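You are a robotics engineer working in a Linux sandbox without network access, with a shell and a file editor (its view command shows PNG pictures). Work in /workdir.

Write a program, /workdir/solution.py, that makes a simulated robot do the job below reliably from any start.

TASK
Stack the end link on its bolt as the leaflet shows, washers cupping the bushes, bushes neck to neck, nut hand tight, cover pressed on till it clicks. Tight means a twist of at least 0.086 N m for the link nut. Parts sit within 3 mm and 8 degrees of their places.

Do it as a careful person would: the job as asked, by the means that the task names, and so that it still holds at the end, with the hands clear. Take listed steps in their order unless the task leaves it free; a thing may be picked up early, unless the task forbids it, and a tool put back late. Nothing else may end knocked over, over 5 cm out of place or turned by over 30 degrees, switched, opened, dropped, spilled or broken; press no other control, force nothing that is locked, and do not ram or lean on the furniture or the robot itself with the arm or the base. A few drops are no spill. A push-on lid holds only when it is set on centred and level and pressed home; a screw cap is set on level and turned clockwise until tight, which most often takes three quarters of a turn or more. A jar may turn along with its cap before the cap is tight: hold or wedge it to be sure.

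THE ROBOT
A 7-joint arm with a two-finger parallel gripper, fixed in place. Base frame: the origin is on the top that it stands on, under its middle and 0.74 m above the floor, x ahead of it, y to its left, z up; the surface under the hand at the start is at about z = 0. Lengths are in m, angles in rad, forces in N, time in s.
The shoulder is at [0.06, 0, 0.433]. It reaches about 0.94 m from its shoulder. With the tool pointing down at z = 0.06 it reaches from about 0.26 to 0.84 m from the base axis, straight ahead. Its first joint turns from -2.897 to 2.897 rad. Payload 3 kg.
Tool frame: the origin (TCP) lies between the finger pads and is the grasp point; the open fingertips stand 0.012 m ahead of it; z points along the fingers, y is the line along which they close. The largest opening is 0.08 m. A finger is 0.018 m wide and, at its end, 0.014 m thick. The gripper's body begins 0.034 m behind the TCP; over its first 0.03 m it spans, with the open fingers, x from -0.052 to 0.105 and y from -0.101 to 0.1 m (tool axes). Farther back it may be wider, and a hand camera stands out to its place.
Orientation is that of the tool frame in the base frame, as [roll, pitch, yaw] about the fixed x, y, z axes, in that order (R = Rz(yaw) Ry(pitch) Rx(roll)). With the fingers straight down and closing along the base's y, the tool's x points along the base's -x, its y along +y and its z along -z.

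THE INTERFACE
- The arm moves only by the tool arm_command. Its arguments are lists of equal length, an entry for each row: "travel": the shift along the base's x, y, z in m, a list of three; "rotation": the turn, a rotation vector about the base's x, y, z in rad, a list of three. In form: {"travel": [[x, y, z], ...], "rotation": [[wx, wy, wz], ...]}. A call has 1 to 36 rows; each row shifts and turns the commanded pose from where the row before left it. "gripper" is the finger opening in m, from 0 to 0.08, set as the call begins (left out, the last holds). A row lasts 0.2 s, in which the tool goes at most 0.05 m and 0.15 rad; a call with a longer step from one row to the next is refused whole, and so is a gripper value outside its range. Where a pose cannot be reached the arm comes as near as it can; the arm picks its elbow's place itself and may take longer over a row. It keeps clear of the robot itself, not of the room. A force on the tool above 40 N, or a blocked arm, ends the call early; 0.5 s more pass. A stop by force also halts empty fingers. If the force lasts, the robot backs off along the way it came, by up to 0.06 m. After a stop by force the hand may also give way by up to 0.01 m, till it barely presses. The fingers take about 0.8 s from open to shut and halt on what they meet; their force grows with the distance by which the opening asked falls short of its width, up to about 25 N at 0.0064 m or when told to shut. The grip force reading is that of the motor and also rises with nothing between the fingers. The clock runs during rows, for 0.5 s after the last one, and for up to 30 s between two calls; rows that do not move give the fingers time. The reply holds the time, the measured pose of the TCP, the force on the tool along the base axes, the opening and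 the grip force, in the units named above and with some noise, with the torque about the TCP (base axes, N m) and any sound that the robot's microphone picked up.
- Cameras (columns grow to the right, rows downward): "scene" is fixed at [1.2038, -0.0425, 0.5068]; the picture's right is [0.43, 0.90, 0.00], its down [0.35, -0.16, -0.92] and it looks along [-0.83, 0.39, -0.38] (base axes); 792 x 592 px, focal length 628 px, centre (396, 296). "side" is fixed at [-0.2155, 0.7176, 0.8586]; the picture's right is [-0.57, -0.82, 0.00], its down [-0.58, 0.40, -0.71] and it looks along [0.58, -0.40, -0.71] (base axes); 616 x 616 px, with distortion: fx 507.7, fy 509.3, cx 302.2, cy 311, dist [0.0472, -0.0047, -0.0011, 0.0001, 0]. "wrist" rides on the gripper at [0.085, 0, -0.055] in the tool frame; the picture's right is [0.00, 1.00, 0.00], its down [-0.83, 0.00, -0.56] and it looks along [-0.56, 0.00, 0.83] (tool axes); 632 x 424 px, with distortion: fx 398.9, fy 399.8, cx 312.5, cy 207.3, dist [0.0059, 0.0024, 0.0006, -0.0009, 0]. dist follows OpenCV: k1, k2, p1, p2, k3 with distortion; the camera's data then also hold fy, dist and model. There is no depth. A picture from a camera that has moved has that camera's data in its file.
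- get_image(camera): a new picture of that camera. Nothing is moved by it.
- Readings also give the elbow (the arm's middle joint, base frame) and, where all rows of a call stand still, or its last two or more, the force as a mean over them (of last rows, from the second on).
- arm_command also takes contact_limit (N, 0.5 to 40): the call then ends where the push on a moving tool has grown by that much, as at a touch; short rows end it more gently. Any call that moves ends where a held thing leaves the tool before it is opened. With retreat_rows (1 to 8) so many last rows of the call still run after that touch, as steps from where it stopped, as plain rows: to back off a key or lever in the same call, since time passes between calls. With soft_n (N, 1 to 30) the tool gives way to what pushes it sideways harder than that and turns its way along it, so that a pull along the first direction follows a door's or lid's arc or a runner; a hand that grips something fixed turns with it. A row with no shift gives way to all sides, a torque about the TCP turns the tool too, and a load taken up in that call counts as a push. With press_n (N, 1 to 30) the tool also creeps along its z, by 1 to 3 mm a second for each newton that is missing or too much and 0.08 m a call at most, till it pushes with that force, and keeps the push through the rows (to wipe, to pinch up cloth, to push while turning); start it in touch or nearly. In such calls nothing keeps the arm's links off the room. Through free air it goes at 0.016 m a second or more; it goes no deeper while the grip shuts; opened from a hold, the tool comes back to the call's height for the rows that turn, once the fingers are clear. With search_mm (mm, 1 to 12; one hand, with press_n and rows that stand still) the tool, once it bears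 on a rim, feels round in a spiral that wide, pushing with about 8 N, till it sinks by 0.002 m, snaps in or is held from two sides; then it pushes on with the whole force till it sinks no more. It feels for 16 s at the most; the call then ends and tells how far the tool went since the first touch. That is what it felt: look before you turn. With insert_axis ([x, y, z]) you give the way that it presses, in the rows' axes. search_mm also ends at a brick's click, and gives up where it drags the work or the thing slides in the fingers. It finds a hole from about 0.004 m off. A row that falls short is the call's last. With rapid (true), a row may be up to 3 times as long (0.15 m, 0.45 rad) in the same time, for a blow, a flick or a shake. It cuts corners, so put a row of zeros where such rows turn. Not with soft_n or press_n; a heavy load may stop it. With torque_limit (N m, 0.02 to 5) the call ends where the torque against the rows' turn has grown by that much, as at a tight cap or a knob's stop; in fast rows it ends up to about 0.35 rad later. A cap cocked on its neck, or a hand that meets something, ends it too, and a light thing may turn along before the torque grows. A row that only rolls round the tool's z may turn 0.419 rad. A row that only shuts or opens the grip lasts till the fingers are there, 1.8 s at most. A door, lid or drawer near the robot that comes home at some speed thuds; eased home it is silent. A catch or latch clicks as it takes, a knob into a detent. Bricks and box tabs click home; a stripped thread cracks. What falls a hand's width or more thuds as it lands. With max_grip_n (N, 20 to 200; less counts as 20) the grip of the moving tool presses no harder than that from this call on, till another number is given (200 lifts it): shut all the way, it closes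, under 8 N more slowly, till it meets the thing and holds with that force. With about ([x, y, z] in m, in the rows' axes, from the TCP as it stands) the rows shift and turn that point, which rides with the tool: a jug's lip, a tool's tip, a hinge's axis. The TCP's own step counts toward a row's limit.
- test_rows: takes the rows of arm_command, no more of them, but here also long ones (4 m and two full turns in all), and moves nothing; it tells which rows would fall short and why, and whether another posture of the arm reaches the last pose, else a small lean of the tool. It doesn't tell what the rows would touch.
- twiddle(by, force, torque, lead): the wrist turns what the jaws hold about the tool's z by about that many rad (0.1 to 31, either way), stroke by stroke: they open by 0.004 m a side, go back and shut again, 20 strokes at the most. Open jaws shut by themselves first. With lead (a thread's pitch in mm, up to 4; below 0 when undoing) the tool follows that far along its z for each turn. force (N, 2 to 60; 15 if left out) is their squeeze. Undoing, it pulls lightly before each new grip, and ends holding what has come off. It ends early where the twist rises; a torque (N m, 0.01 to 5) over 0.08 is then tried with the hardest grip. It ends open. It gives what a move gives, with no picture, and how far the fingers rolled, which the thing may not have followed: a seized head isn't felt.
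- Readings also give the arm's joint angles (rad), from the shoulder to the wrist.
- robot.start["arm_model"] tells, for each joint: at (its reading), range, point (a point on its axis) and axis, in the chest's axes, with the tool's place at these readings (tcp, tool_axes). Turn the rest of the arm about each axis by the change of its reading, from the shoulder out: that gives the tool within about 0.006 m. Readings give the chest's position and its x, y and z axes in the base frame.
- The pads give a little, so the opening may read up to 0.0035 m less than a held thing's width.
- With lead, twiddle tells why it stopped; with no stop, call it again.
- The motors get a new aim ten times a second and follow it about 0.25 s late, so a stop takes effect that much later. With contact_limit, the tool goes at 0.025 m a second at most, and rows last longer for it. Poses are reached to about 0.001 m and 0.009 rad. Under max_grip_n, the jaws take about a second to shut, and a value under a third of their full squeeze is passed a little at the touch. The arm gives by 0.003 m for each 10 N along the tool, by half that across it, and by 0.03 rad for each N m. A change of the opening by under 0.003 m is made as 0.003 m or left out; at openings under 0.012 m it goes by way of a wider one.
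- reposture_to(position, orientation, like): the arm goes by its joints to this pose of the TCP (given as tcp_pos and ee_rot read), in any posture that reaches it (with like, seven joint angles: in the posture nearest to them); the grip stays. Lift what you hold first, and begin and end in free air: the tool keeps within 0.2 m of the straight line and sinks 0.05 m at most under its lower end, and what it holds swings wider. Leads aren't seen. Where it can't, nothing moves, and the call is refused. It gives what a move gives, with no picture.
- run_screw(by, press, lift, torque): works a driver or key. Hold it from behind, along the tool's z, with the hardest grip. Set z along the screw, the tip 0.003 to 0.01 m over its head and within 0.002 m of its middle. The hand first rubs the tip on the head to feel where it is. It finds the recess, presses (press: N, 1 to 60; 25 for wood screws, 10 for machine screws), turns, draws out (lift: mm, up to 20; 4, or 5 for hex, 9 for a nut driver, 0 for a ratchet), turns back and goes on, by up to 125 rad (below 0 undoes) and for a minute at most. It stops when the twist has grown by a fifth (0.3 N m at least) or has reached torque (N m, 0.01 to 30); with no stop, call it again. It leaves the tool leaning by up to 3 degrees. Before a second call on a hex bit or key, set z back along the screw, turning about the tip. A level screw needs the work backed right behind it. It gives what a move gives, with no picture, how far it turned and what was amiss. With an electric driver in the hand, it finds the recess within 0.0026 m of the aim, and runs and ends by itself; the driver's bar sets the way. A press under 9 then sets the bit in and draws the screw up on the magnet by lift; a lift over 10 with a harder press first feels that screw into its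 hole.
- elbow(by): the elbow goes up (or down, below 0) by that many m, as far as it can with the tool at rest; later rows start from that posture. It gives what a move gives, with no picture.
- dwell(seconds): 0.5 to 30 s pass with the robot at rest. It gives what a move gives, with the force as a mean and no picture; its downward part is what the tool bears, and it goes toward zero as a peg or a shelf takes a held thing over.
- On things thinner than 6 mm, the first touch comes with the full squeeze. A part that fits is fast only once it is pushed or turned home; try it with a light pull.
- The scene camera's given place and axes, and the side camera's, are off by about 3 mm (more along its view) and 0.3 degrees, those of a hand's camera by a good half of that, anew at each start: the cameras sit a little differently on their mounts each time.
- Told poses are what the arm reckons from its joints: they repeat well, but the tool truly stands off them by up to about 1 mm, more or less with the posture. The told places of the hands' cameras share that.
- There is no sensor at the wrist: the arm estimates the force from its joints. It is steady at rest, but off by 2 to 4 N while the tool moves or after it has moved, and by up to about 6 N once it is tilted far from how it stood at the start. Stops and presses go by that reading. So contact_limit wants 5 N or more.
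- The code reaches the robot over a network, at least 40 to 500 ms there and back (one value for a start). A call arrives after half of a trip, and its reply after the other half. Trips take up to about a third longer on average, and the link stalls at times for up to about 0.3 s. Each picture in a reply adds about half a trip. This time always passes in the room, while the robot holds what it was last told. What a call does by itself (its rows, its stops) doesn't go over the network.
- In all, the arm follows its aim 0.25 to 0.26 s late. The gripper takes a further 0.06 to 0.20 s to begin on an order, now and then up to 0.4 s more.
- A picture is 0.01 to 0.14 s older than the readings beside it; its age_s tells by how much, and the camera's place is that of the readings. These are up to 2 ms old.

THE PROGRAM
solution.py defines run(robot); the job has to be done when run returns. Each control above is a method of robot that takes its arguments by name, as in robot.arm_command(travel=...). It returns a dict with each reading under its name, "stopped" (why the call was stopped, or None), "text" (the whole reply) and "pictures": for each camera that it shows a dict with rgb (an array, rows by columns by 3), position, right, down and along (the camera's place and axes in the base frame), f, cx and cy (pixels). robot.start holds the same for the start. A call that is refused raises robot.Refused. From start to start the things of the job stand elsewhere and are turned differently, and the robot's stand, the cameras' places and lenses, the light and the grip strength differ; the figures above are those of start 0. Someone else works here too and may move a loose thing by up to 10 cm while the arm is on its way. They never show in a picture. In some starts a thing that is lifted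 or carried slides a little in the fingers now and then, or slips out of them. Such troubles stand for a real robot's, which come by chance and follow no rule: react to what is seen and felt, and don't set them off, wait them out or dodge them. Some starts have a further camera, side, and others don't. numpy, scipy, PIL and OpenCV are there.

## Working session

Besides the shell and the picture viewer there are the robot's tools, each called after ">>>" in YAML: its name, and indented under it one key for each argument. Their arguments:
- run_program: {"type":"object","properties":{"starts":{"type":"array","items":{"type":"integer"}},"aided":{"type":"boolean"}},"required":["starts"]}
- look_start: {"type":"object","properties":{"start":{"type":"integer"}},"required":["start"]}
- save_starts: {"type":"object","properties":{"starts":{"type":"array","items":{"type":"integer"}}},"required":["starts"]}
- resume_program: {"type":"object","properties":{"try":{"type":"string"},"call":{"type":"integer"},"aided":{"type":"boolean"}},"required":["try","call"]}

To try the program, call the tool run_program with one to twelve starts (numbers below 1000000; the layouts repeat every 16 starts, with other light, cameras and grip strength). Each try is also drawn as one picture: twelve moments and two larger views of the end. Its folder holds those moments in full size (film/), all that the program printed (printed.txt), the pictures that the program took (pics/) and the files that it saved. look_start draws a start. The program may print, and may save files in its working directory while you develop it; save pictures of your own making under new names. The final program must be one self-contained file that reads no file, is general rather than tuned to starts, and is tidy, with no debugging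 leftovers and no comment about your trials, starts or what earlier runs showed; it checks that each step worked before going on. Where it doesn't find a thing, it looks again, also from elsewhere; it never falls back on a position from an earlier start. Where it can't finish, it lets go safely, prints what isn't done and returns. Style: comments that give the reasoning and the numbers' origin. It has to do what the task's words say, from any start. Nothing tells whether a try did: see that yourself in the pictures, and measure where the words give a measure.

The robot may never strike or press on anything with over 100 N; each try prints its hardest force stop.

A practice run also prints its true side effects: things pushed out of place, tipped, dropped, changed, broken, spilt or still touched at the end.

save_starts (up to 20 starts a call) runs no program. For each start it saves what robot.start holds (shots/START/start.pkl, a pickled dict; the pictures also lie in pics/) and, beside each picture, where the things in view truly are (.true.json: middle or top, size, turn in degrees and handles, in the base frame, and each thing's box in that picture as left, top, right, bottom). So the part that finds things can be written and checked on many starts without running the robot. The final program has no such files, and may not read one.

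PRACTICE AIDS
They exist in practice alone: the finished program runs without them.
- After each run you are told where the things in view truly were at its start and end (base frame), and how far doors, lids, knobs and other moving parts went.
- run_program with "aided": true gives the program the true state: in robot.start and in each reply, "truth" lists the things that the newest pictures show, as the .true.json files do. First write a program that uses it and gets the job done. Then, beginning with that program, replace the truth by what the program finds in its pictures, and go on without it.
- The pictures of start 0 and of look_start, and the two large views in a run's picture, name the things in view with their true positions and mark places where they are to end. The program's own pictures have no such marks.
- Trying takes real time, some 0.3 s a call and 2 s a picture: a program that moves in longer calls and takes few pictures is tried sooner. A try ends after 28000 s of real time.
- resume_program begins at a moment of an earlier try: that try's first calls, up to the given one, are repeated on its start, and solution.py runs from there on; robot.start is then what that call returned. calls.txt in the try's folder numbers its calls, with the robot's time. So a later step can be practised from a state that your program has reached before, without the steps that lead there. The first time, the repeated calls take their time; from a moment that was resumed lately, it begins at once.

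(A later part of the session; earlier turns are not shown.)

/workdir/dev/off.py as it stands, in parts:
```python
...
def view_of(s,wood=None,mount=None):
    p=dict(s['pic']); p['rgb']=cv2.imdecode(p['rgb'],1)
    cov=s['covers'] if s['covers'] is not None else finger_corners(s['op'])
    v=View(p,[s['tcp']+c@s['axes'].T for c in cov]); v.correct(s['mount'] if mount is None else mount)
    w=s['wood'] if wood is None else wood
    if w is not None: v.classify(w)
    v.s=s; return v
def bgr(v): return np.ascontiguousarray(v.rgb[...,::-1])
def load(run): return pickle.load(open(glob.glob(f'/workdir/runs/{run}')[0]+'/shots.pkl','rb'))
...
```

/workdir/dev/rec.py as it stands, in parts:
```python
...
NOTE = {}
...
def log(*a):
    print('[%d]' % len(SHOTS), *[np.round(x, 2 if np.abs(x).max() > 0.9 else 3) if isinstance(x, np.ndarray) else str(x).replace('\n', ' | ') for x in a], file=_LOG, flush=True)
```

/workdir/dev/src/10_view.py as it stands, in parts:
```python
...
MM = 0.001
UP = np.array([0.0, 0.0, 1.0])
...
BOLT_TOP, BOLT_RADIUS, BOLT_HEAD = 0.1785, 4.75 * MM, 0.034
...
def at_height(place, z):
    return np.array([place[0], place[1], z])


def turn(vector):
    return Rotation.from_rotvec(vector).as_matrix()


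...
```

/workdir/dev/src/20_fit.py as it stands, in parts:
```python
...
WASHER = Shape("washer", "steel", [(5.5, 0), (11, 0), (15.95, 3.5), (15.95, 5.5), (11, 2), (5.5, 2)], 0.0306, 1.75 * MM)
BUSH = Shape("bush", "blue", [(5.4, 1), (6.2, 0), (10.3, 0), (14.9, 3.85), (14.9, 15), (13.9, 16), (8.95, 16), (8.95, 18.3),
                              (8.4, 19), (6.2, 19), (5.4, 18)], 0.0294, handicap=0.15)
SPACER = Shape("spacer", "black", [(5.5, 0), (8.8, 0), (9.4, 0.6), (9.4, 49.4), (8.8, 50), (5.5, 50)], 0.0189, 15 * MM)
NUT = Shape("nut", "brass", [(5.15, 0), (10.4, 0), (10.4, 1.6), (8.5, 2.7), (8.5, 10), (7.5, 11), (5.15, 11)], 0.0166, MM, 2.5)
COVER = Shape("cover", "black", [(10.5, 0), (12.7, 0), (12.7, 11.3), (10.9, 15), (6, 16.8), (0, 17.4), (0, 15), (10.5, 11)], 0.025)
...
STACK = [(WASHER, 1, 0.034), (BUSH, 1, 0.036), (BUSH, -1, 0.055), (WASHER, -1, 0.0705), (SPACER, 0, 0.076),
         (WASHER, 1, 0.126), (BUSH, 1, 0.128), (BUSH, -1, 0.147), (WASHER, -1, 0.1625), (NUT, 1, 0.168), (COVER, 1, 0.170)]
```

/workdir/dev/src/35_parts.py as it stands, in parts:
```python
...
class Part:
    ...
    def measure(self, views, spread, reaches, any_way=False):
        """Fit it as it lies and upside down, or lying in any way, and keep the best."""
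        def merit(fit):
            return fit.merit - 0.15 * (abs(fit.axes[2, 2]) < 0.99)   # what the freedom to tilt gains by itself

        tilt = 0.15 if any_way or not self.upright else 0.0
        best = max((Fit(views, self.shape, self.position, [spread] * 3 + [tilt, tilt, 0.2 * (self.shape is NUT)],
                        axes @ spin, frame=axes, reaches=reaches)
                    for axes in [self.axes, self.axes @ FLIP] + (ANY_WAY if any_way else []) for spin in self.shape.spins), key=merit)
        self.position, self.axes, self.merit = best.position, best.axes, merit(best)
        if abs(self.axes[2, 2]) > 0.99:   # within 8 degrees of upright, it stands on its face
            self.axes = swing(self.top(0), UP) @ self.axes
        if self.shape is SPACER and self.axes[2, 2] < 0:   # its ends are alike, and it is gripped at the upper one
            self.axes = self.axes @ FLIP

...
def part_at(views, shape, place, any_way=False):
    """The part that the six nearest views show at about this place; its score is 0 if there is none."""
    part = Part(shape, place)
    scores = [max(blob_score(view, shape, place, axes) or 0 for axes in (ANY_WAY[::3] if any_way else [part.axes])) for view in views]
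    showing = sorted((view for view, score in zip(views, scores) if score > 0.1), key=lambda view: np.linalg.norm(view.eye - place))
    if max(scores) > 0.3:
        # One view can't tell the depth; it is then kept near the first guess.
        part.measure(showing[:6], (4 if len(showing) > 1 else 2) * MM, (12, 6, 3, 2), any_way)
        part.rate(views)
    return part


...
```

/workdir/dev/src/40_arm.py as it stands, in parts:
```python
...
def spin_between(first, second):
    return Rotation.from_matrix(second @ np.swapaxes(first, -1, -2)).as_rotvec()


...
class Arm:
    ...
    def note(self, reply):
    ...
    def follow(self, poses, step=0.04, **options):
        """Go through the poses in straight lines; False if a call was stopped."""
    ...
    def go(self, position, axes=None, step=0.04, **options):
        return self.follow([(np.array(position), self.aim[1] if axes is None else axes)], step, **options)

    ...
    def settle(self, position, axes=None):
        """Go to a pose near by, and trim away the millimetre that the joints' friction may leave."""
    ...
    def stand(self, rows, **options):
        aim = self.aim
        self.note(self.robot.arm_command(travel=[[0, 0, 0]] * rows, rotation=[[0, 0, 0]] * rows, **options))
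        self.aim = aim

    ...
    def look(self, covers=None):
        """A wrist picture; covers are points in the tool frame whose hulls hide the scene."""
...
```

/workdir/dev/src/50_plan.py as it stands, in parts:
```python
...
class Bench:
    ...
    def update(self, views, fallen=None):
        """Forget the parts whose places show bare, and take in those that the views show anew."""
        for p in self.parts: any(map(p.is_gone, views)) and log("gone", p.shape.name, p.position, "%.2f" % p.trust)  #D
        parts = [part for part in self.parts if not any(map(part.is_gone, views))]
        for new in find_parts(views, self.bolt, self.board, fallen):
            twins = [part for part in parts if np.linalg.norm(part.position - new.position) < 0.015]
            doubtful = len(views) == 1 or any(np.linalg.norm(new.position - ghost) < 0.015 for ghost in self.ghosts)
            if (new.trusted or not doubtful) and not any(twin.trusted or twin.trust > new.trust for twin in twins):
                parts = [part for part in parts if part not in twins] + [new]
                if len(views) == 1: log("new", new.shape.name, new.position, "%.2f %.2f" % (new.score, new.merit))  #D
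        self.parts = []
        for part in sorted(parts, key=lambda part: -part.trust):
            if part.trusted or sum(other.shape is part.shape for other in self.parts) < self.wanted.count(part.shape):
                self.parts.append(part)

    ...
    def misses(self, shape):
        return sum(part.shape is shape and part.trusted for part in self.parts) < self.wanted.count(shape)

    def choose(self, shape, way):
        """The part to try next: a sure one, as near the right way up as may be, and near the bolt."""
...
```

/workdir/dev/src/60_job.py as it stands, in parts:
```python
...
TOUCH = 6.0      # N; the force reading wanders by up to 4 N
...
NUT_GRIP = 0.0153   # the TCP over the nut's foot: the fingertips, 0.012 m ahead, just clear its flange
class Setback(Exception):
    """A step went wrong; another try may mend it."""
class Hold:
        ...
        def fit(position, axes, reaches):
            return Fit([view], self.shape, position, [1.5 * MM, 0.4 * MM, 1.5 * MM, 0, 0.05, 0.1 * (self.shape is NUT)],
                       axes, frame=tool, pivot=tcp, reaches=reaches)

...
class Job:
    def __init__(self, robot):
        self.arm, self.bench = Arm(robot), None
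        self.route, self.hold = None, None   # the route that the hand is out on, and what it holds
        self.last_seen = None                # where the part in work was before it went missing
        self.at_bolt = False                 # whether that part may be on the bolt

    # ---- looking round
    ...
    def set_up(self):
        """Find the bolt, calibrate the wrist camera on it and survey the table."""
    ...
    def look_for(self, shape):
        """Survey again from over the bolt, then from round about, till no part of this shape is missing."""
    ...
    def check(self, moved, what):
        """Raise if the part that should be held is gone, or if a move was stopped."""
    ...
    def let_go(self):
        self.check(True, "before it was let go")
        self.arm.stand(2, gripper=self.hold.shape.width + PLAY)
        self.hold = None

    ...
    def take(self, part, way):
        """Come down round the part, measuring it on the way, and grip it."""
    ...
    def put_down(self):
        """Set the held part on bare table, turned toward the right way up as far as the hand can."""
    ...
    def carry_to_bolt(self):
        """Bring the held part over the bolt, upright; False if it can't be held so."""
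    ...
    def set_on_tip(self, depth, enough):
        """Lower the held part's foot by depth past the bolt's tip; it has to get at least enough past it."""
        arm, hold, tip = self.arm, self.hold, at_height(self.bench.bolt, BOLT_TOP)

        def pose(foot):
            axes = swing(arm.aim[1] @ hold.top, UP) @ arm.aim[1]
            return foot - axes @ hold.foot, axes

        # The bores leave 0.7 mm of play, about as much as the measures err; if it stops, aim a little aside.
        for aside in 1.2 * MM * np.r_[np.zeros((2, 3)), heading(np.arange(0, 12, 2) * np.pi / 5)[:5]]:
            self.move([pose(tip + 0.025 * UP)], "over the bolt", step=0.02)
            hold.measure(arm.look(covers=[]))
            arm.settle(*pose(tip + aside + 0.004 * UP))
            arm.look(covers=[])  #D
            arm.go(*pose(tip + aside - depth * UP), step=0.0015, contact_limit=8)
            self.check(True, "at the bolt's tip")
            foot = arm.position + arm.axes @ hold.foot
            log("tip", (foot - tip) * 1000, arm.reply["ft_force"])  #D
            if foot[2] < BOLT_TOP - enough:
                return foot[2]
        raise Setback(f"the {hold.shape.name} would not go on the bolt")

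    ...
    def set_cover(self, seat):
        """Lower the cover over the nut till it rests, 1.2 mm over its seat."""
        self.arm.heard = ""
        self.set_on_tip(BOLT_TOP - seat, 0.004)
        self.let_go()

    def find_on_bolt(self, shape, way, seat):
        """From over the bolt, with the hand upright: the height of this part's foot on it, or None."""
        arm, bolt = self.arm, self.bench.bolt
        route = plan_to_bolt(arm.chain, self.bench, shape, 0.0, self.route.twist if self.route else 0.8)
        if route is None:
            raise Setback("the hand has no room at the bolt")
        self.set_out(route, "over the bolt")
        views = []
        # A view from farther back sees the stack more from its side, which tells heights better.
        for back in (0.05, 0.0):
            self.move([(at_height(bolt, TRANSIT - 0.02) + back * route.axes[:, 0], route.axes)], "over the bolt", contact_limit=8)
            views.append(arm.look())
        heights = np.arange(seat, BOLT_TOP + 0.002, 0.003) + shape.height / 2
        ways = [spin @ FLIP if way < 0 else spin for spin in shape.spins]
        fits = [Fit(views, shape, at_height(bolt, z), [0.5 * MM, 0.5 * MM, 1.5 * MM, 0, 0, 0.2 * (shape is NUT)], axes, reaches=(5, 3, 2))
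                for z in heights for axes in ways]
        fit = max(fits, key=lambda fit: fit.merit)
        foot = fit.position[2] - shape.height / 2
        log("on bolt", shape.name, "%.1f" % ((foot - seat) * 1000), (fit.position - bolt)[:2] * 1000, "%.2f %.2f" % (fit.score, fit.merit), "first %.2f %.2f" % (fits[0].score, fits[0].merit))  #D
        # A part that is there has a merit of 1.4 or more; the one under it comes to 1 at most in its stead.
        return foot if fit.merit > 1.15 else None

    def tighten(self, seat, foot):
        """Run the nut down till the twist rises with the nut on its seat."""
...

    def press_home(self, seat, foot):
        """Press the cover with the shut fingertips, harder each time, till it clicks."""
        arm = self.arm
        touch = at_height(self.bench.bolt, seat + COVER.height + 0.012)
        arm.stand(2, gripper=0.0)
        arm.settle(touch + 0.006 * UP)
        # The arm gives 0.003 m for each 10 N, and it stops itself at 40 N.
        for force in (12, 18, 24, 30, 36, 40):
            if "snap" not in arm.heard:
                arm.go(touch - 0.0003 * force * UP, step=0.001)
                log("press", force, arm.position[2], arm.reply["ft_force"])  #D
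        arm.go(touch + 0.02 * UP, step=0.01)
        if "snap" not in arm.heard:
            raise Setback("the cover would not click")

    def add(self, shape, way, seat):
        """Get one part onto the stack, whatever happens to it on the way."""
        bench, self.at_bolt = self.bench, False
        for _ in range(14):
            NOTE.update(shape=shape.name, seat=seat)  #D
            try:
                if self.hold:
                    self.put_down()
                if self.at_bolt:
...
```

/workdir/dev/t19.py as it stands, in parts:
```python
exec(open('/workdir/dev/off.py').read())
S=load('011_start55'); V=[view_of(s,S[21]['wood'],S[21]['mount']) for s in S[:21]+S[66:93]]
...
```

View /workdir/runs/012_start64/film.png

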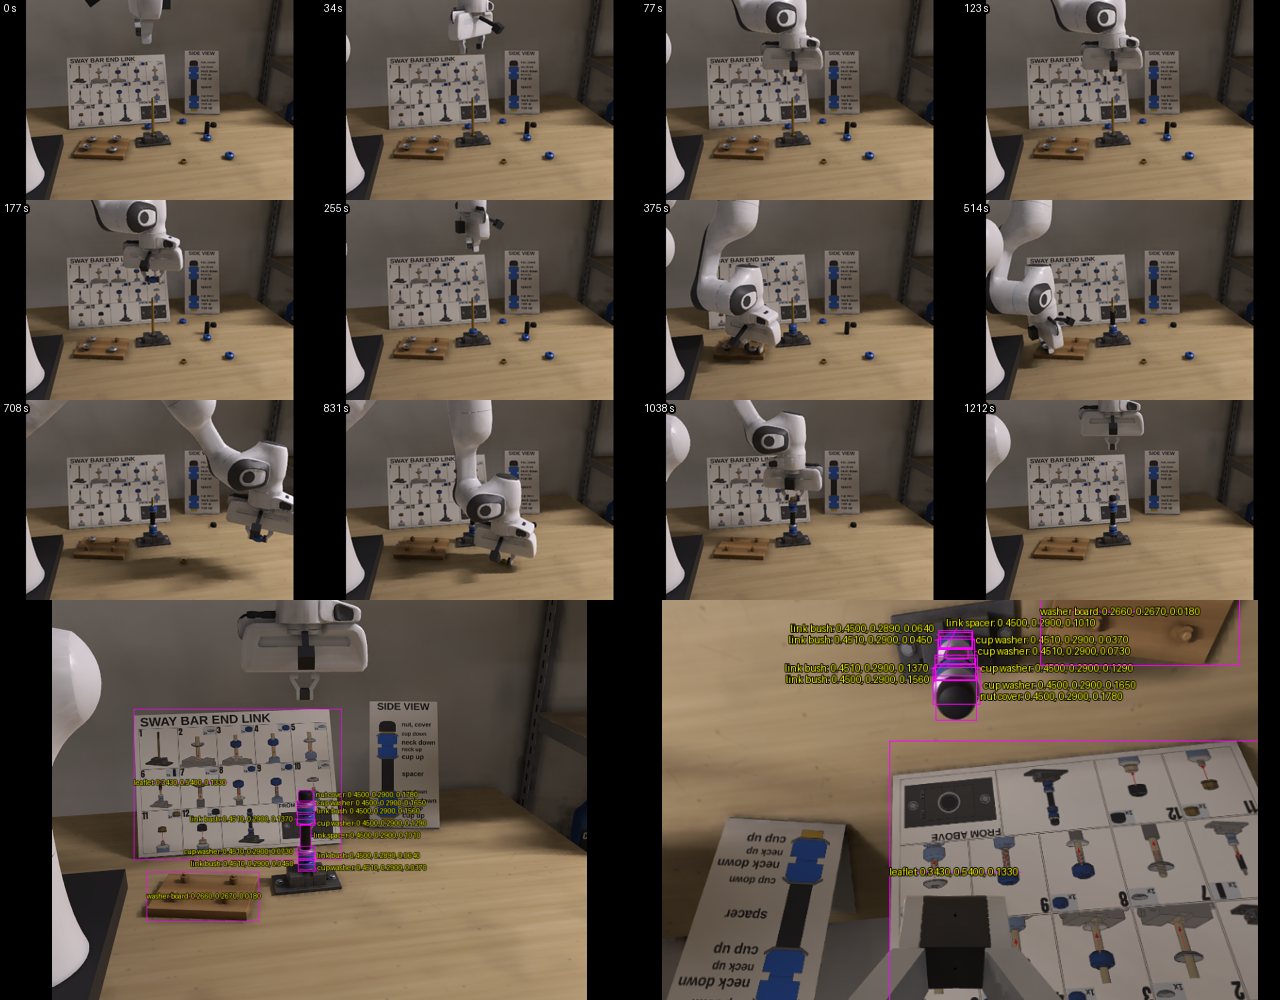

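```bash
cd /workdir; cat > dev/lg.py <<'E'
import sys,re,glob
def nums(s): return [float(x) for x in re.findall(r'-?\d+\.?\d*',s)]
for pat in sys.argv[1:]:
  for d in sorted(glob.glob('/workdir/runs/'+pat)):
    print('==',d.split('/')[-1]); part=''
    for l in open(d+'/log.txt'):
        l=re.sub(r' +',' ',l.strip()); w=l.split(' '); k=w[1]; show=True
        if k=='plan': part=w[2]; show=float(re.search(r'gap (-?\d+)',l)[1])<4 or abs(float(re.search(r'lean (\S+)',l)[1]))>0.5; l=l[:l.rindex('[')]
        elif k=='look': n=nums(l); show=n[-1]<1.15 or n[-2]<0.5 or max(map(abs,n[5:8]))>(5 if n[1]==1 else 2.2) or abs(n[10])<1
        elif k in('replan','calibration','survey','twiddle') or k in ('washer','bush','nut','cover','spacer'): show=k=='replan' and float(w[-1])<3
        elif k=='gripped': show=False if abs(float(w[2])-dict(washer=.0305,bush=.0292,spacer=.019,nut=.0164,cover=.025)[part])<0.001 else True
        elif k=='hold': n=nums(l); show=max(map(abs,n[4:7]))>1.2 or abs(n[8])>0.06
        elif k=='tip': show=nums(l)[3]>-10 and not(part=='nut' and -2.5<nums(l)[3]<-0.8)
        elif k=='on': n=nums(l); show=n[5]<1.3 or abs(n[1])>1.5 and w[3]!='nut'
        elif k=='reply': show=not(' thud None' in l and 'slide' and nums(l)[4]<160) and not('changed by as much' in l and part in('nut','cover') and nums(l)[4]>170); l=l.replace('stopped in row','row').replace('; the commanded pose is now the measured one','').replace('the force on the tool changed by as much as was asked; the commanded pose now lies on the ro','TOUCH')
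        elif k=='press': show=False; last=l
        if show: print(' ',part[:1],l[:170])
E
python3 dev/lg.py '012*'; tail -12 runs/012_start64/log.txt | cut -c1-200;  grep twiddle runs/012_start6[47]/log.txt | cut -c1-60,300-800
```

```text
== 012_start64
  b [41] reply 243.5 [651.4 270.2 251.2] thud row 8: the held thing left the tool [2.7, 0.2, 0.5] 0.0
  b [41] SETBACK the bush slipped out on the way to the bolt 245.0
  b [90] look 2 bush [686.84 136.42 10.54] [-0.11 -0.154 0.368] [ 0. 0. -1.] 0.48 1.03
  b [90] SETBACK no bush is where one was seen 645.4
  n [118] hold [-0.39 -0. 9.22] change [-0.25 0.05 2.05] [-0. -0.003 -0.004] 0.80 1.94 stayed 0.87
  n [125] reply 1083.5 [449.1 290.4 183.2] None the twist at the wrist rose to the torque asked for [1.0, -0.9, -1.7] 0.0307
  c [133] tip [0.867 0.373 0.013] [0.4, 0.3, 1.5]
  c [135] tip [-0.581 0.489 -0.65 ] [0.6, -0.1, 0.7]
  c [137] tip [ 1.12 -0.5 -0.4 ] [1.9, 0.3, -1.7]
  c [139] tip [0.49 1.46 0.55] [1.1, 0.3, 2.6]
  c [141] tip [-0.33 -0.21 -6.56] [1.8, -2.5, -1.1]
  c [143] on bolt cover 0.6 [-0.323 -0.148] 0.66 1.27 first 0.65 1.26
  c [143] reply 1205.6 [450.9 290.1 199.6] snap None [-4.2, -2.4, 27.8] 0.0
== 012_start67
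  w [66] hold [-0.69 0. 1.48] change [-0.31 0.12 3.19] [-0. 0.005 0. ] 0.72 2.46 stayed 0.51
  n [95] look 2 nut [ 716.14 -151.51 3.63] [0.014 0. 0.166] [0. 0. 1.] 0.50 1.01
  n [95] SETBACK no nut is where one was seen 775.7
  n [112] reply 1071.5 [ 499.5 -260.1 182.2] None the twist at the wrist rose to the torque asked for [-0.3, 1.1, -0.1] 0.0274
  c [120] tip [ 0.31 0.24 -7.34] [-1.5, 0.8, 1.8]
  c [122] reply 1178.6 [ 499.9 -260.5 198.7] snap None [-9.8, 5.8, 24.9] 0.0
== 012_start69
  b [29] plan bush 1 [0.509 0.19 0.009] twist 1.3 lean 0.20 gap 1 
  b [31] replan twist 1.3 lean 0.20 gap 1
  w [50] hold [-0.27 -0. 3.92] change [ 1.29 -0. 0.13] [ 0. 0.006 -0. ] 0.81 2.50 stayed 1.10
  w [51] reply 324.6 [501.4 240.2 180.7] None row 8: TOUCH [-2.6, -0.2, 1.7] 0.0308
  w [51] tip [ 0.19 -0.12 -4.6 ] [-2.6, -0.2, 1.7]
  w [65] SETBACK this washer lies upside down 439.9
  n [98] new cover [0.796 0.182 0.015] 0.89 1.76
  n [99] replan twist -0.9 lean 0.10 gap 2
  n [102] hold [ 1.25 0. 10.58] change [-0.12 0.2 1.62] [0.014 0.005 0.194] 0.84 2.17 stayed 0.90
  n [103] tip [-0.37 0.02 -2.76] [-0.8, 1.1, 1.1]
  n [109] reply 978.6 [500. 239.4 182.7] None the twist at the wrist rose to the torque asked for [-0.4, -0.3, -0.1] 0.0297
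  c [112] look 1 cover [797.92 177.8 19.68] [ 1.44 -4.29 4.48] [ 0. 0. -1.] 0.81 0.73
== 012_start71
  b [71] look 2 bush [274.53 -54.59 10.29] [-0.36 -0.72 2.21] [0. 0. 1.] 1.00 1.71
  b [73] reply 465.4 [455.9 -9.1 251.1] thud row 12: the held thing left the tool [1.3, 1.1, 0.3] 0.0
  b [73] SETBACK the bush slipped out on the way to the bolt 467.0
  b [82] SETBACK this bush lies upside down 509.3
  b [84] SETBACK this bush lies upside down 523.6
  b [85] new washer [0.644 0.211 0.033] 0.68 1.62
  b [88] put down [0.38 0.21 0.03] twist 1.0 lean -1.10 level -2.64 gap 38
  w [113] gone washer [0.644 0.211 0.033] 1.49
  w [113] look 1 washer [643.69 211.41 33.03] [-0.124 0.225 0.32 ] [ 0. 0. -1.] 0.00 0.26
  w [113] SETBACK no washer is where one was seen 739.7
[138] hold [0.51 0.02 5.5 ] change [ 0.299  0.119 -0.246] [0.    0.004 0.   ] 0.76 1.27 stayed 1.27
[139] reply 1171.4 [451.2 292.2 193. ] None stopped in row 4: the force on the tool changed by as much as was asked; the commanded pose now lies on the ro [1.1, 0.3, 2.6] 0.025
[139] tip [0.49 1.46 0.55] [1.1, 0.3, 2.6]
[140] hold [0.81 0.14 5.25] change [-0.352  0.071  0.099] [0.    0.013 0.   ] 0.81 1.45 stayed 1.45
[141] reply 1178.8 [450.4 290.1 186. ] None stopped in row 9: the force on the tool changed by as much as was asked; the commanded pose now lies on the ro [1.8, -2.5, -1.1] 0.025
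[141] tip [-0.33 -0.21 -6.56] [1.8, -2.5, -1.1]
[143] on bolt cover 0.6 [-0.323 -0.148] 0.66 1.27 first 0.65 1.26
[143] press 12 0.2006 [-0.5, -2.1, 15.7]
[143] press 18 0.2005 [-1.2, -1.2, 20.6]
[143] press 24 0.2004 [-2.5, -2.3, 26.3]
[143] reply 1205.6 [450.9 290.1 199.6] snap None [-4.2, -2.4, 27.8] 0.0
[143] press 30 0.1996 [-4.2, -2.4, 27.8]
runs/012_start64/log.txt:[121] twiddle time: 955.9 | tcp_poss: [1.496, 0.433, -0.782, 2.405, 0.656, 0.513, 2.065] | elbow: [0.1321, 0.181, 0.695] | chest position: [0.0, 0.0001, 0.4331] | chest axes: [[1.0, 0.0, 0.0], [0.0, 1.0, 0.0], [0.0, 0.0, 1.0]] | fingers rolled: 19.024 | strokes: 7
runs/012_start64/log.txt:[123] twiddle time: 1038.2 | tcp_po: [1.548, 0.478, -0.824, 2.391, 0.737, 0.531, 2.066] | elbow: [0.1249, 0.194, 0.6881] | chest position: [0.0, 0.0001, 0.4331] | chest axes: [[1.0, 0.0, 0.0], [0.0, 1.0, 0.0], [0.0, 0.0, 1.0]] | fingers rolled: 15.359 | strokes: 6
runs/012_start64/log.txt:[125] twiddle time: 1083.5 | tcp_po.0817, 0.233, 0.6602] | chest position: [0.0, 0.0001, 0.4331] | chest axes: [[1.0, 0.0, 0.0], [0.0, 1.0, 0.0], [0.0, 0.0, 1.0]] | fingers rolled: 1.117 | strokes: 3 | stopped: the twist at the wrist rose to the torque asked for
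runs/012_start67/log.txt:[110] twiddle time: 966.2 | tcp_pos[0.309, 0.49, -0.784, 2.32, 0.654, 0.564, 2.075] | elbow: [0.2691, 0.006, 0.6842] | chest position: [0.0001, -0.0001, 0.4333] | chest axes: [[1.0, 0.0, 0.0], [0.0, 1.0, 0.0], [0.0, 0.0, 1.0]] | fingers rolled: 19.024 | strokes: 7
runs/012_start67/log.txt:[112] twiddle time: 1071.5 | tcp_po4, -0.07, 0.701] | chest position: [0.0001, -0.0001, 0.4333] | chest axes: [[1.0, 0.0, 0.0], [0.0, 1.0, 0.0], [0.0, 0.0, 1.0]] | fingers rolled: 16.266 | strokes: 7 | stopped: the twist at the wrist rose to the torque asked for
```

```bash
cd /workdir; sed -n '/^\[73\] reply/,/^\[104\]/p' runs/012_start71/log.txt | cut -c1-170; tail -8 runs/012_start71/log.txt | cut -c1-170; cat > dev/sh.py <<'E'
exec(open('/workdir/dev/off.py').read())
S=load(sys.argv[1]); ims=[]
for i in map(int,sys.argv[2:]):
    im=cv2.resize(bgr(view_of(S[i])),None,fx=.66,fy=.66,interpolation=cv2.INTER_AREA); cv2.putText(im,'%d %s'%(i,S[i]['tag']),(4,14),0,.5,(0,255,255)); ims.append(im)
ims+= [ims[0]*0]*(-len(ims)%3)
cv2.imwrite('/workdir/dev/o.png',np.vstack([np.hstack(ims[k:k+3]) for k in range(0,len(ims),3)]))
E
python3 dev/sh.py 012_start71 86 88 97 98 100 101
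```

```text
[73] reply 465.4 [455.9  -9.1 251.1] thud stopped in row 12: the held thing left the tool; the commanded pose is now the measured one [1.3, 1.1, 0.3] 0.0
[73] SETBACK the bush slipped out on the way to the bolt 467.0
[80] survey [0.604 0.222 0.018] [[[0.525, -0.182], [0.819, 0.112]], [[0.345, -0.353], [0.48, -0.244]]]
[80]     bush [ 0.272 -0.133  0.008] [ 0.  0. -1.] 1.00 1.99
[80]     bush [ 0.357 -0.105  0.008] [-0.  0. -1.] 1.00 1.98
[80]     washer [0.662 0.231 0.028] [ 0.  0. -1.] 0.96 1.50
[80]     cover [0.439 0.094 0.007] [0. 0. 1.] 0.82 1.68
[80]     nut [ 0.237 -0.191  0.005] [0. 0. 1.] 0.94 1.10
[80] plan bush 1 [ 0.357 -0.105  0.008] twist 0.8 lean 0.00 gap 30 [159. 148. 137. 127. 120. 115. 108.] 486.5
[81] look 1 bush [ 357.1  -104.13    9.52] [0.29 0.81 1.81] [-0.  0. -1.] 1.00 2.03
[82] look 2 bush [ 356.94 -104.21    9.88] [-0.16  -0.088  0.362] [-0.  0. -1.] 1.00 2.06
[82] SETBACK this bush lies upside down 509.3
[82] plan bush 1 [ 0.272 -0.133  0.008] twist 0.8 lean -0.10 gap 28 [110. 111. 119. 130. 132. 114.  82.] 509.3
[83] look 1 bush [ 271.95 -132.1     9.9 ] [-0.07  1.07  1.5 ] [ 0.  0. -1.] 1.00 2.08
[84] look 2 bush [ 272.06 -132.24    9.69] [ 0.111 -0.143 -0.219] [ 0.  0. -1.] 1.00 2.03
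[84] SETBACK this bush lies upside down 523.6
[84] plan bush 1 [ 0.357 -0.104  0.01 ] twist 1.3 lean 0.50 gap 26 [170. 163. 158. 154. 133. 112.  91.] 523.6
[85] new washer [0.644 0.211 0.033] 0.68 1.62
[85] look 1 bush [ 357.09 -104.34    9.44] [ 0.145 -0.131 -0.434] [-0.  0. -1.] 0.93 2.15
[86] look 2 bush [ 357.23 -104.35    9.36] [ 0.143 -0.007 -0.089] [-0.  0. -1.] 0.96 2.13
[86] replan twist 1.3 lean 0.50 gap 26
[87] look 3 bush [ 357.28 -104.22    9.24] [ 0.048  0.13  -0.118] [-0.  0. -1.] 0.96 2.02
[87] gripped 0.0293 41.0 [4.45 0.   8.35] level -2.64 [-1.1, 1.0, 1.7]
[88] put down [0.38 0.21 0.03] twist 1.0 lean -1.10 level -2.64 gap 38
[96] survey [0.604 0.222 0.018] [[[0.524, -0.177], [0.823, 0.112]], [[0.345, -0.356], [0.477, -0.24]]]
[96]     bush [ 0.272 -0.132  0.01 ] [ 0.  0. -1.] 1.00 2.03
[96]     bush [0.384 0.136 0.008] [-0.  0.  1.] 1.00 1.86
[96]     washer [0.662 0.231 0.028] [ 0.  0. -1.] 0.96 1.50
[96]     cover [0.439 0.094 0.007] [0. 0. 1.] 0.82 1.68
[96]     nut [ 0.237 -0.191  0.005] [0. 0. 1.] 0.94 1.10
[96]     washer [0.644 0.211 0.033] [ 0.  0. -1.] 0.68 1.62
[96] plan bush 1 [0.384 0.136 0.008] twist 1.1 lean 0.00 gap 20 [103.  92.  82.  67.  57.  53.  48.] 599.5
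[97] look 1 bush [384.78 135.61   9.33] [ 0.44 -0.05  1.27] [-0.  0.  1.] 1.00 2.13
[98] look 2 bush [384.95 135.64   9.09] [ 0.168  0.033 -0.241] [-0.  0.  1.] 1.00 2.15
[98] replan twist 1.1 lean 0.00 gap 20
[99] look 3 bush [385.06 135.7    8.96] [ 0.107  0.057 -0.13 ] [-0.  0.  1.] 1.00 2.13
[99] gripped 0.0287 40.9 [ 0.09 -0.    6.74] level -0.00 [0.9, 0.0, 2.1]
[101] hold [ 0.09 -0.    6.74] change [ 0.376  0.273 -0.375] [-0.     0.002 -0.   ] 0.70 2.06 stayed 2.06
[102] tip [  0.51  -0.29 -13.16] [0.4, 0.5, 0.3]
[104] on bolt bush -0.9 [-0.227 -0.137] 0.81 1.62 first 0.78 1.60
[115] look 2 washer [662.08 230.93  29.1 ] [ 0.089 -0.466  0.892] [ 0.  0. -1.] 0.97 1.93
[115] replan twist 1.0 lean 0.00 gap 19
[116] look 3 washer [662.29 231.46  28.15] [ 0.2   0.53 -0.95] [ 0.  0. -1.] 0.97 1.77
[116] gripped 0.0302 40.8 [ 0.23 -0.    4.75] level -0.00 [0.1, 2.0, 1.8]
[118] hold [ 0.23 -0.    4.75] change [ 0.53   0.189 -0.44 ] [-0.     0.006  0.   ] 0.69 2.15 stayed 2.15
[119] tip [  0.36   0.54 -13.17] [1.1, 1.6, 1.7]
[121] on bolt washer -1.4 [0.389 0.732] 0.61 1.34 first 0.61 1.34
[121] plan nut 1 [ 0.237 -0.191  0.005] twist -0.8 lean -0.10 gap 25 [ 96. 102. 113. 123. 127.  95.  65.] 798.5
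```

View /workdir/dev/o.png

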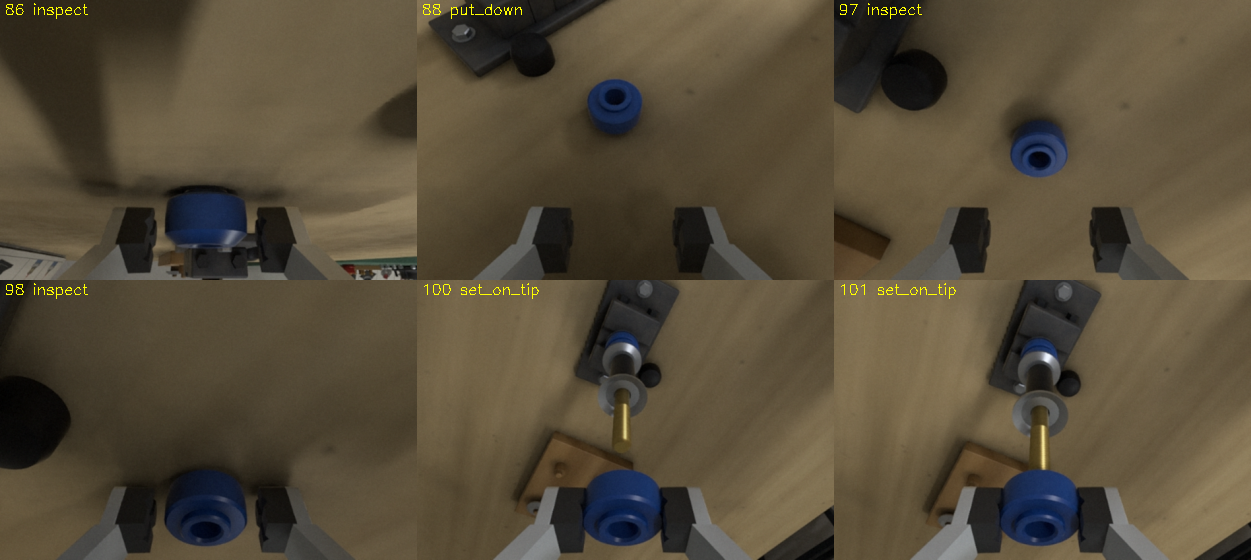

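```bash
cd /workdir; python3 - <<'E'
p='/workdir/dev/src/35_parts.py'; s=open(p).read()
s=s.replace("""self.position, [spread] * 3 + [tilt, tilt, 0.2 * (self.shape is NUT)],""","""self.position, np.r_[spread * np.ones(3), tilt, tilt, 0.2 * (self.shape is NUT)],""")
s=s.replace("""        # One view can't tell the depth; it is then kept near the first guess.
        part.measure(showing[:6], (4 if len(showing) > 1 else 2) * MM, (12, 6, 3, 2), any_way)
""","""        # One view can't tell the depth; a standing part then keeps the height that it should have.
        part.measure(showing[:6], 4 * MM * np.array([1, 1, any_way or len(showing) > 1]), (12, 6, 3, 2), any_way)
""")
open(p,'w').write(s)
p='/workdir/dev/src/50_plan.py'; s=open(p).read()
s=s.replace("""            doubtful = len(views) == 1 or any(""","""            if len(views) == 1 and np.linalg.norm(new.position - views[0].eye) > 0.25:
                continue   # too far off to be placed from one picture
            doubtful = len(views) == 1 or any(""")
open(p,'w').write(s)
p='/workdir/dev/src/60_job.py'; s=open(p).read()
s=s.replace("""            arm.go(*pose(tip + aside - depth * UP), step=0.0015, contact_limit=8)
            self.check(True, "at the bolt's tip")
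""","""            arm.go(*pose(tip + aside - depth * UP), step=0.0015, contact_limit=8)
            if hold.shape is COVER and (arm.position + arm.axes @ hold.foot)[2] > BOLT_TOP - enough:
                # It has only 0.5 mm of play round the nut's corners, so the hand feels for the way.
                arm.note(arm.robot.arm_command(travel=[[0, 0, 0]] * 3, rotation=[[0, 0, 0]] * 3, press_n=8, search_mm=2, insert_axis=[0, 0, -1]))
                log("search", arm.reply["text"][:60], arm.reply["text"][-250:])  #D
            self.check(True, "at the bolt's tip")
""")
s=s.replace("""        self.arm.heard = ""
""","")
s=s.replace("""        self.at_bolt = False                 # whether that part may be on the bolt
""","""        self.at_bolt = False                 # whether that part has been over the bolt
        self.threaded = False                # and whether it was felt to go on
""")
s=s.replace("""        fit = max(fits, key=lambda fit: fit.merit)
""","""        fit = max(fits, key=lambda fit: fit.merit + 0.2 * (fit.position[2] < heights[0] + 0.004))
""")
s=s.replace("""        # A part that is there has a merit of 1.4 or more; the one under it comes to 1 at most in its stead.
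        return foot if fit.merit > 1.15 else None
""","""        # A part that is there has a merit of 1.3 or more; the one under it mostly has 0.6 in its stead, 1 at most.
        return foot if fit.merit > (0.8 if self.threaded else 1.15) else None
""")
a=s.index("    def add(self")
s=s[:a]+'''    def finish(self, shape, way, seat):
        """Bring home the part that is on the bolt; False if it isn't there."""
        foot = self.find_on_bolt(shape, way, seat)
        if foot is None:
            return False
        if shape is NUT:
            self.tighten(seat, foot)
        elif shape is COVER:
            self.press_home(seat)
        elif foot > seat + 0.005:
            raise Setback(f"the {shape.name} is stuck on the bolt")
        self.bench.wanted.remove(shape)
        self.bench.stack_top = seat + shape.height
        return True

    def add(self, shape, way, seat):
        """Get one part onto the stack, whatever happens to it on the way."""
        bench, self.at_bolt = self.bench, False
        for _ in range(16):
            NOTE.update(shape=shape.name, seat=seat)  #D
            try:
                if self.hold:
                    self.put_down()
                if self.at_bolt and self.finish(shape, way, seat):
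                    return
                self.at_bolt = self.threaded = False
                if bench.misses(shape):
                    self.look_for(shape)
                part = bench.choose(shape, way)
                if part is None:
                    raise Setback(f"no {shape.name} was found")
                self.take(part, way)
                if self.carry_to_bolt():
                    {NUT: self.start_nut, COVER: self.set_cover}.get(shape, self.slide_on)(seat)
                    self.threaded = True
            except (Setback, self.arm.robot.Refused) as setback:
                log("SETBACK", setback, self.arm.reply["time"])  #D
                self.reason = setback
        raise Setback(self.reason)

    def leave(self):
        """Empty the hand, and take it clear of the work."""
        for step in (self.put_down, self.lower_and_open, self.rise):
            try:
                if self.hold or step == self.rise:
                    step()
            except (Setback, self.arm.robot.Refused) as setback:
                print("While leaving:", setback)

    def lower_and_open(self):
        """The last resort: down until the held part or the hand touches something, and let go there."""
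        self.arm.go(at_height(self.arm.aim[0], 0.015), step=0.005, contact_limit=TOUCH)
        self.let_go()


def run(robot):
    job, done = Job(robot), 0
    try:
        job.set_up()
        for step in STACK:
            job.add(*step)
            done += 1
        print("Done: the link is stacked, the nut is tight and the cover has clicked.")
    except (Setback, robot.Refused) as setback:
        print(f"Not done, because {setback}. Still to go on the bolt:", ", ".join(shape.name for shape, _, _ in STACK[done:]))
    finally:
        job.leave()
        job.arm.look()  #D
'''
s=s.replace("def press_home(self, seat, foot):","def press_home(self, seat):")
s=s.replace("""        self.threaded = False                # and whether it was felt to go on
""","""        self.threaded = False                # and whether it was felt to go on
        self.reason = "it took too many tries"
""")
open(p,'w').write(s)
E
cat > dev/hook_drop.py <<'E'


# ---- development only: drop each part once on its way, and probe the nut's torque
_take, _add, _tighten = Job.take, Job.add, Job.tighten
DROPS = [0]
DROP_SHAPES = (WASHER, BUSH, SPACER, NUT, COVER)
def _add2(self, shape, way, seat):
    DROPS[0] = int(shape in DROP_SHAPES)
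    _add(self, shape, way, seat)
_withdraw = Job.withdraw
def _withdraw2(self):
    if self.hold and DROPS[0] and self.route:
        DROPS[0] -= 1
        arm, route = self.arm, self.route
        rng = np.random.default_rng(int(arm.reply['time'] * 10))
        k = int(rng.integers(3, 11))
        arm.go(*route.poses[-1], step=0.005)
        arm.follow(route.poses[:k - 1:-1])
        axes = arm.aim[1]
        arm.go(arm.aim[0], turn(axes[:, 1] * rng.uniform(-0.3, 0.3) + axes[:, 0] * rng.uniform(-0.2, 0.2)) @ axes)
        arm.go(route.poses[k - 1][0], axes, gripper=0.05)
        log("DROP", arm.position)
        arm.stand(4, gripper=0.0)
        self.check(True, "by the hook")
    _withdraw(self)
def _tighten2(self, seat, foot):
    _tighten(self, seat, foot)
    if not PROBE: return
    arm = self.arm
    arm.settle(at_height(self.bench.bolt, seat + NUT_GRIP))
    arm.stand(6, gripper=0.0)
    a0, out = arm.axes, []
    for k in range(14):
        arm.go(arm.aim[0], turn(-0.02 * UP) @ arm.aim[1]); arm.stand(2)
        out.append((round(spin_between(a0, arm.axes)[2], 3), arm.reply['torque'][2], arm.opening))
        if abs(out[-1][1] - out[0][1]) > 0.22: break
    log("PROBE", [tuple(map(float, o)) for o in out])
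    arm.stand(3, gripper=0.03); arm.go(at_height(arm.aim[0], 0.23))
PROBE = False
Job.add, Job.withdraw, Job.tighten = _add2, _withdraw2, _tighten2
E
dev/build.sh dev/hook_drop.py
```

```text
(no output)
```

>>> run_program:
  starts: [66,68,72,73,74,75]

```text
start 66: the program ran to its end; ended at 1806 s after 836 calls; force stops 1, the hardest at 40 N; side effects: none; picture: runs/013_start66/film.png
truly, at the start (base frame, m): cup washer middle [0.522, 0.387, 0.033], turned -132.0 degrees; link bush middle [0.515, 0.183, 0.01], turned 74.0 degrees; link bush middle [0.336, -0.155, 0.01], turned -114.0 degrees; cup washer middle [0.569, 0.345, 0.029], turned -132.0 degrees; link spacer middle [0.452, -0.073, 0.025], turned 40.0 degrees; cup washer middle [0.51, 0.278, 0.033], turned -132.0 degrees; link bush middle [0.468, -0.135, 0.01], turned -179.0 degrees; link bush middle [0.362, -0.06, 0.01], turned -156.0 degrees; cup washer middle [0.462, 0.32, 0.029], turned -132.0 degrees; link nut middle [0.407, 0.157, 0.006], turned 47.0 degrees; nut cover middle [0.254, -0.158, 0.009], turned 160.0 degrees; side view leaflet middle [0.425, -0.338, 0.133], turned -130.0 degrees
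truly, at the end (base frame, m): cup washer middle [0.452, 0.042, 0.037], turned -149.0 degrees; link bush middle [0.756, 0.288, 0.01], turned 143.0 degrees; link bush middle [0.453, 0.042, 0.064], turned -77.0 degrees; cup washer middle [0.569, 0.345, 0.029], turned -132.0 degrees; link spacer middle [0.453, 0.042, 0.101], turned 135.0 degrees; cup washer middle [0.511, 0.231, 0.015], turned -133.0 degrees; link bush middle [0.453, 0.042, 0.045], turned -175.0 degrees; link bush middle [0.52, -0.121, 0.015], turned -148.0 degrees; cup washer middle [0.453, 0.043, 0.073], turned -94.0 degrees; link nut middle [0.407, 0.157, 0.006], turned 47.0 degrees; nut cover middle [0.254, -0.158, 0.009], turned 160.0 degrees; leaflet middle [0.738, -0.106, 0.133], turned -135.0 degrees
Not done, because the washer can't be reached. Still to go on the bolt: washer, bush, bush, washer, nut, cover

start 68: the program ran to its end; ended at 5948 s after 3239 calls; force stops 0; side effects: el bush4 on the floor; picture: runs/013_start68/film.png
truly, at the start (base frame, m): cup washer middle [0.816, 0.328, 0.033], turned -160.0 degrees; link bush middle [0.631, 0.111, 0.01], turned 78.0 degrees; link bush middle [0.39, -0.026, 0.01], turned -152.0 degrees; cup washer middle [0.838, 0.267, 0.029], turned -160.0 degrees; link spacer middle [0.392, 0.047, 0.025], turned -140.0 degrees; cup washer middle [0.754, 0.237, 0.033], turned -160.0 degrees; link bush middle [0.597, 0.261, 0.01], turned 21.0 degrees; link bush middle [0.469, 0.048, 0.01], turned -165.0 degrees; cup washer middle [0.732, 0.297, 0.029], turned -160.0 degrees; link nut middle [0.525, -0.101, 0.006], turned 37.0 degrees; nut cover middle [0.449, 0.199, 0.009], turned -178.0 degrees
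truly, at the end (base frame, m): cup washer middle [0.559, 0.149, 0.128], turned -20.0 degrees; link bush middle [0.559, 0.148, 0.137], turned -139.0 degrees; link bush middle [0.559, 0.149, 0.064], turned -112.0 degrees; cup washer middle [0.838, 0.267, 0.029], turned -160.0 degrees; link spacer middle [0.559, 0.148, 0.101], turned 90.0 degrees; cup washer middle [0.559, 0.148, 0.037], turned -148.0 degrees; link bush middle [0.559, 0.149, 0.045], turned 14.0 degrees; link bush middle [0.753, -0.208, -0.73], turned 19.0 degrees; cup washer middle [0.558, 0.149, 0.073], turned -165.0 degrees; link nut middle [0.525, -0.101, 0.006], turned 37.0 degrees; nut cover middle [0.449, 0.199, 0.009], turned -178.0 degrees
Not done, because no bush was found. Still to go on the bolt: bush, washer, nut, cover

start 72: the program ran to its end; ended at 1736 s after 921 calls; force stops 0; side effects: none; picture: runs/013_start72/film.png
truly, at the start (base frame, m): cup washer middle [0.745, -0.255, 0.033], turned 155.0 degrees; link bush middle [0.338, -0.37, 0.01], turned -113.0 degrees; link bush middle [0.12, -0.189, 0.01], turned 162.0 degrees; cup washer middle [0.718, -0.313, 0.029], turned 155.0 degrees; link spacer middle [0.458, -0.421, 0.025], turned -179.0 degrees; cup washer middle [0.636, -0.275, 0.033], turned 155.0 degrees; link bush middle [0.004, -0.304, 0.01], turned -145.0 degrees; link bush middle [0.311, -0.267, 0.01], turned 170.0 degrees; cup washer middle [0.663, -0.217, 0.029], turned 155.0 degrees; link nut middle [0.278, -0.364, 0.006], turned -60.0 degrees; nut cover middle [0.238, -0.251, 0.009], turned 172.0 degrees
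truly, at the end (base frame, m): cup washer middle [0.4, -0.29, 0.037], turned 133.0 degrees; link bush middle [0.401, -0.29, 0.045], turned -28.0 degrees; link bush middle [0.4, -0.29, 0.064], turned -167.0 degrees; cup washer middle [0.718, -0.313, 0.029], turned 155.0 degrees; link spacer middle [0.4, -0.29, 0.101], turned 44.0 degrees; cup washer middle [0.399, -0.29, 0.073], turned 88.0 degrees; link bush middle [0.134, -0.489, 0.015], turned -98.0 degrees; link bush middle [0.4, -0.29, 0.137], turned 91.0 degrees; cup washer middle [0.401, -0.29, 0.128], turned -36.0 degrees; link nut middle [0.278, -0.364, 0.006], turned -60.0 degrees; nut cover middle [0.238, -0.251, 0.009], turned 172.0 degrees; leaflet middle [0.483, -0.588, 0.133], turned -180.0 degrees
Not done, because the bush can't be reached. Still to go on the bolt: bush, washer, nut, cover

start 73: the program ran to its end; ended at 1666 s after 847 calls; force stops 1, the hardest at 40 N; side effects: el bush1 on the floor; picture: runs/013_start73/film.png
truly, at the start (base frame, m): cup washer middle [0.246, 0.233, 0.033], turned 17.0 degrees; link bush middle [0.578, 0.268, 0.01], turned -36.0 degrees; link bush middle [0.787, 0.246, 0.01], turned 19.0 degrees; cup washer middle [0.228, 0.294, 0.029], turned 17.0 degrees; link spacer middle [0.803, 0.154, 0.025], turned -106.0 degrees; cup washer middle [0.314, 0.32, 0.033], turned 17.0 degrees; link bush middle [0.569, 0.162, 0.01], turned -151.0 degrees; link bush middle [0.649, 0.224, 0.01], turned -15.0 degrees; cup washer middle [0.332, 0.259, 0.029], turned 17.0 degrees; link nut middle [0.79, 0.298, 0.006], turned 3.0 degrees; nut cover middle [0.7, 0.205, 0.009], turned 103.0 degrees
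truly, at the end (base frame, m): cup washer middle [0.5, 0.24, 0.037], turned -16.0 degrees; link bush middle [1.101, 0.628, -0.725], turned -15.0 degrees; link bush middle [0.811, 0.284, 0.01], turned 38.0 degrees; cup washer middle [0.228, 0.294, 0.029], turned 17.0 degrees; link spacer middle [0.5, 0.24, 0.101], turned 55.0 degrees; cup washer middle [0.501, 0.24, 0.073], turned 48.0 degrees; link bush middle [0.5, 0.24, 0.045], turned -139.0 degrees; link bush middle [0.501, 0.24, 0.064], turned 11.0 degrees; cup washer middle [0.5, 0.24, 0.125], turned -6.0 degrees; link nut middle [0.789, 0.299, 0.006], turned 1.0 degrees; nut cover middle [0.7, 0.205, 0.009], turned 103.0 degrees; leaflet middle [0.39, 0.491, 0.133], turned -1.0 degrees; washer board middle [0.28, 0.277, 0.018], turned 17.0 degrees
Not done, because it found no way there; nothing moved. Still to go on the bolt: washer, bush, bush, washer, nut, cover
While leaving: it found no way there; nothing moved

start 74: the program ran to its end; ended at 4041 s after 2315 calls; force stops 0; side effects: el bush4 on the floor; picture: runs/013_start74/film.png
truly, at the start (base frame, m): cup washer middle [0.233, 0.15, 0.033], turned -17.0 degrees; link bush middle [0.388, 0.311, 0.01], turned 89.0 degrees; link bush middle [0.722, 0.171, 0.01], turned -39.0 degrees; cup washer middle [0.252, 0.212, 0.029], turned -17.0 degrees; link spacer middle [0.426, 0.189, 0.025], turned -132.0 degrees; cup washer middle [0.338, 0.185, 0.033], turned -17.0 degrees; link bush middle [0.547, 0.116, 0.01], turned 95.0 degrees; link bush middle [0.6, 0.282, 0.01], turned -24.0 degrees; cup washer middle [0.319, 0.124, 0.029], turned -17.0 degrees; link nut middle [0.503, 0.339, 0.006], turned -41.0 degrees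; nut cover middle [0.844, 0.275, 0.009], turned -17.0 degrees
truly, at the end (base frame, m): cup washer middle [0.5, 0.239, 0.128], turned -32.0 degrees; link bush middle [0.5, 0.24, 0.137], turned 22.0 degrees; link bush middle [0.5, 0.24, 0.064], turned -26.0 degrees; cup washer middle [0.499, 0.24, 0.073], turned -36.0 degrees; link spacer middle [0.5, 0.24, 0.101], turned 155.0 degrees; cup washer middle [0.5, 0.24, 0.037], turned 99.0 degrees; link bush middle [0.5, 0.24, 0.045], turned 112.0 degrees; link bush middle [2.258, -3.21, -0.725], turned -78.0 degrees; cup washer middle [0.488, 0.18, 0.003], turned 126.0 degrees; link nut middle [0.503, 0.339, 0.006], turned -41.0 degrees; nut cover middle [0.856, 0.285, 0.009], turned -15.0 degrees; washer board middle [0.285, 0.168, 0.018], turned -17.0 degrees; leaflet middle [0.323, 0.507, 0.133], turned -5.0 degrees
Not done, because no bush was found. Still to go on the bolt: bush, washer, nut, cover

start 75: the program ran to its end; ended at 1160 s after 616 calls; force stops 0; side effects: none; picture: runs/013_start75/film.png
truly, at the start (base frame, m): cup washer middle [0.719, 0.369, 0.033], turned -168.0 degrees; link bush middle [0.345, -0.084, 0.01], turned -92.0 degrees; link bush middle [0.257, 0.058, 0.01], turned -162.0 degrees; cup washer middle [0.732, 0.306, 0.029], turned -168.0 degrees; link spacer middle [0.581, 0.194, 0.025], turned -89.0 degrees; cup washer middle [0.644, 0.288, 0.033], turned -168.0 degrees; link bush middle [0.463, 0.19, 0.01], turned -109.0 degrees; link bush middle [0.423, -0.071, 0.01], turned -102.0 degrees; cup washer middle [0.631, 0.351, 0.029], turned -168.0 degrees; link nut middle [0.37, 0.177, 0.006], turned -55.0 degrees; nut cover middle [0.24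, -0.144, 0.009], turned 128.0 degrees
truly, at the end (base frame, m): cup washer middle [0.524, 0.113, 0.037], turned 125.0 degrees; link bush middle [0.345, -0.084, 0.01], turned -92.0 degrees; link bush middle [0.524, 0.113, 0.065], turned -165.0 degrees; cup washer middle [0.732, 0.306, 0.029], turned -168.0 degrees; link spacer middle [0.695, 0.159, 0.009], turned 163.0 degrees; cup washer middle [0.524, 0.113, 0.073], turned 121.0 degrees; link bush middle [0.524, 0.113, 0.046], turned -111.0 degrees; link bush middle [0.318, -0.225, 0.01], turned 25.0 degrees; cup washer middle [0.631, 0.351, 0.029], turned -168.0 degrees; link nut middle [0.37, 0.177, 0.006], turned -55.0 degrees; nut cover middle [0.24, -0.144, 0.009], turned 128.0 degrees; leaflet middle [0.778, 0.083, 0.133], turned -126.0 degrees; washer board middle [0.681, 0.328, 0.018], turned -168.0 degrees
Not done, because the spacer has to be taken another way. Still to go on the bolt: spacer, washer, bush, bush, washer, nut, cover
```

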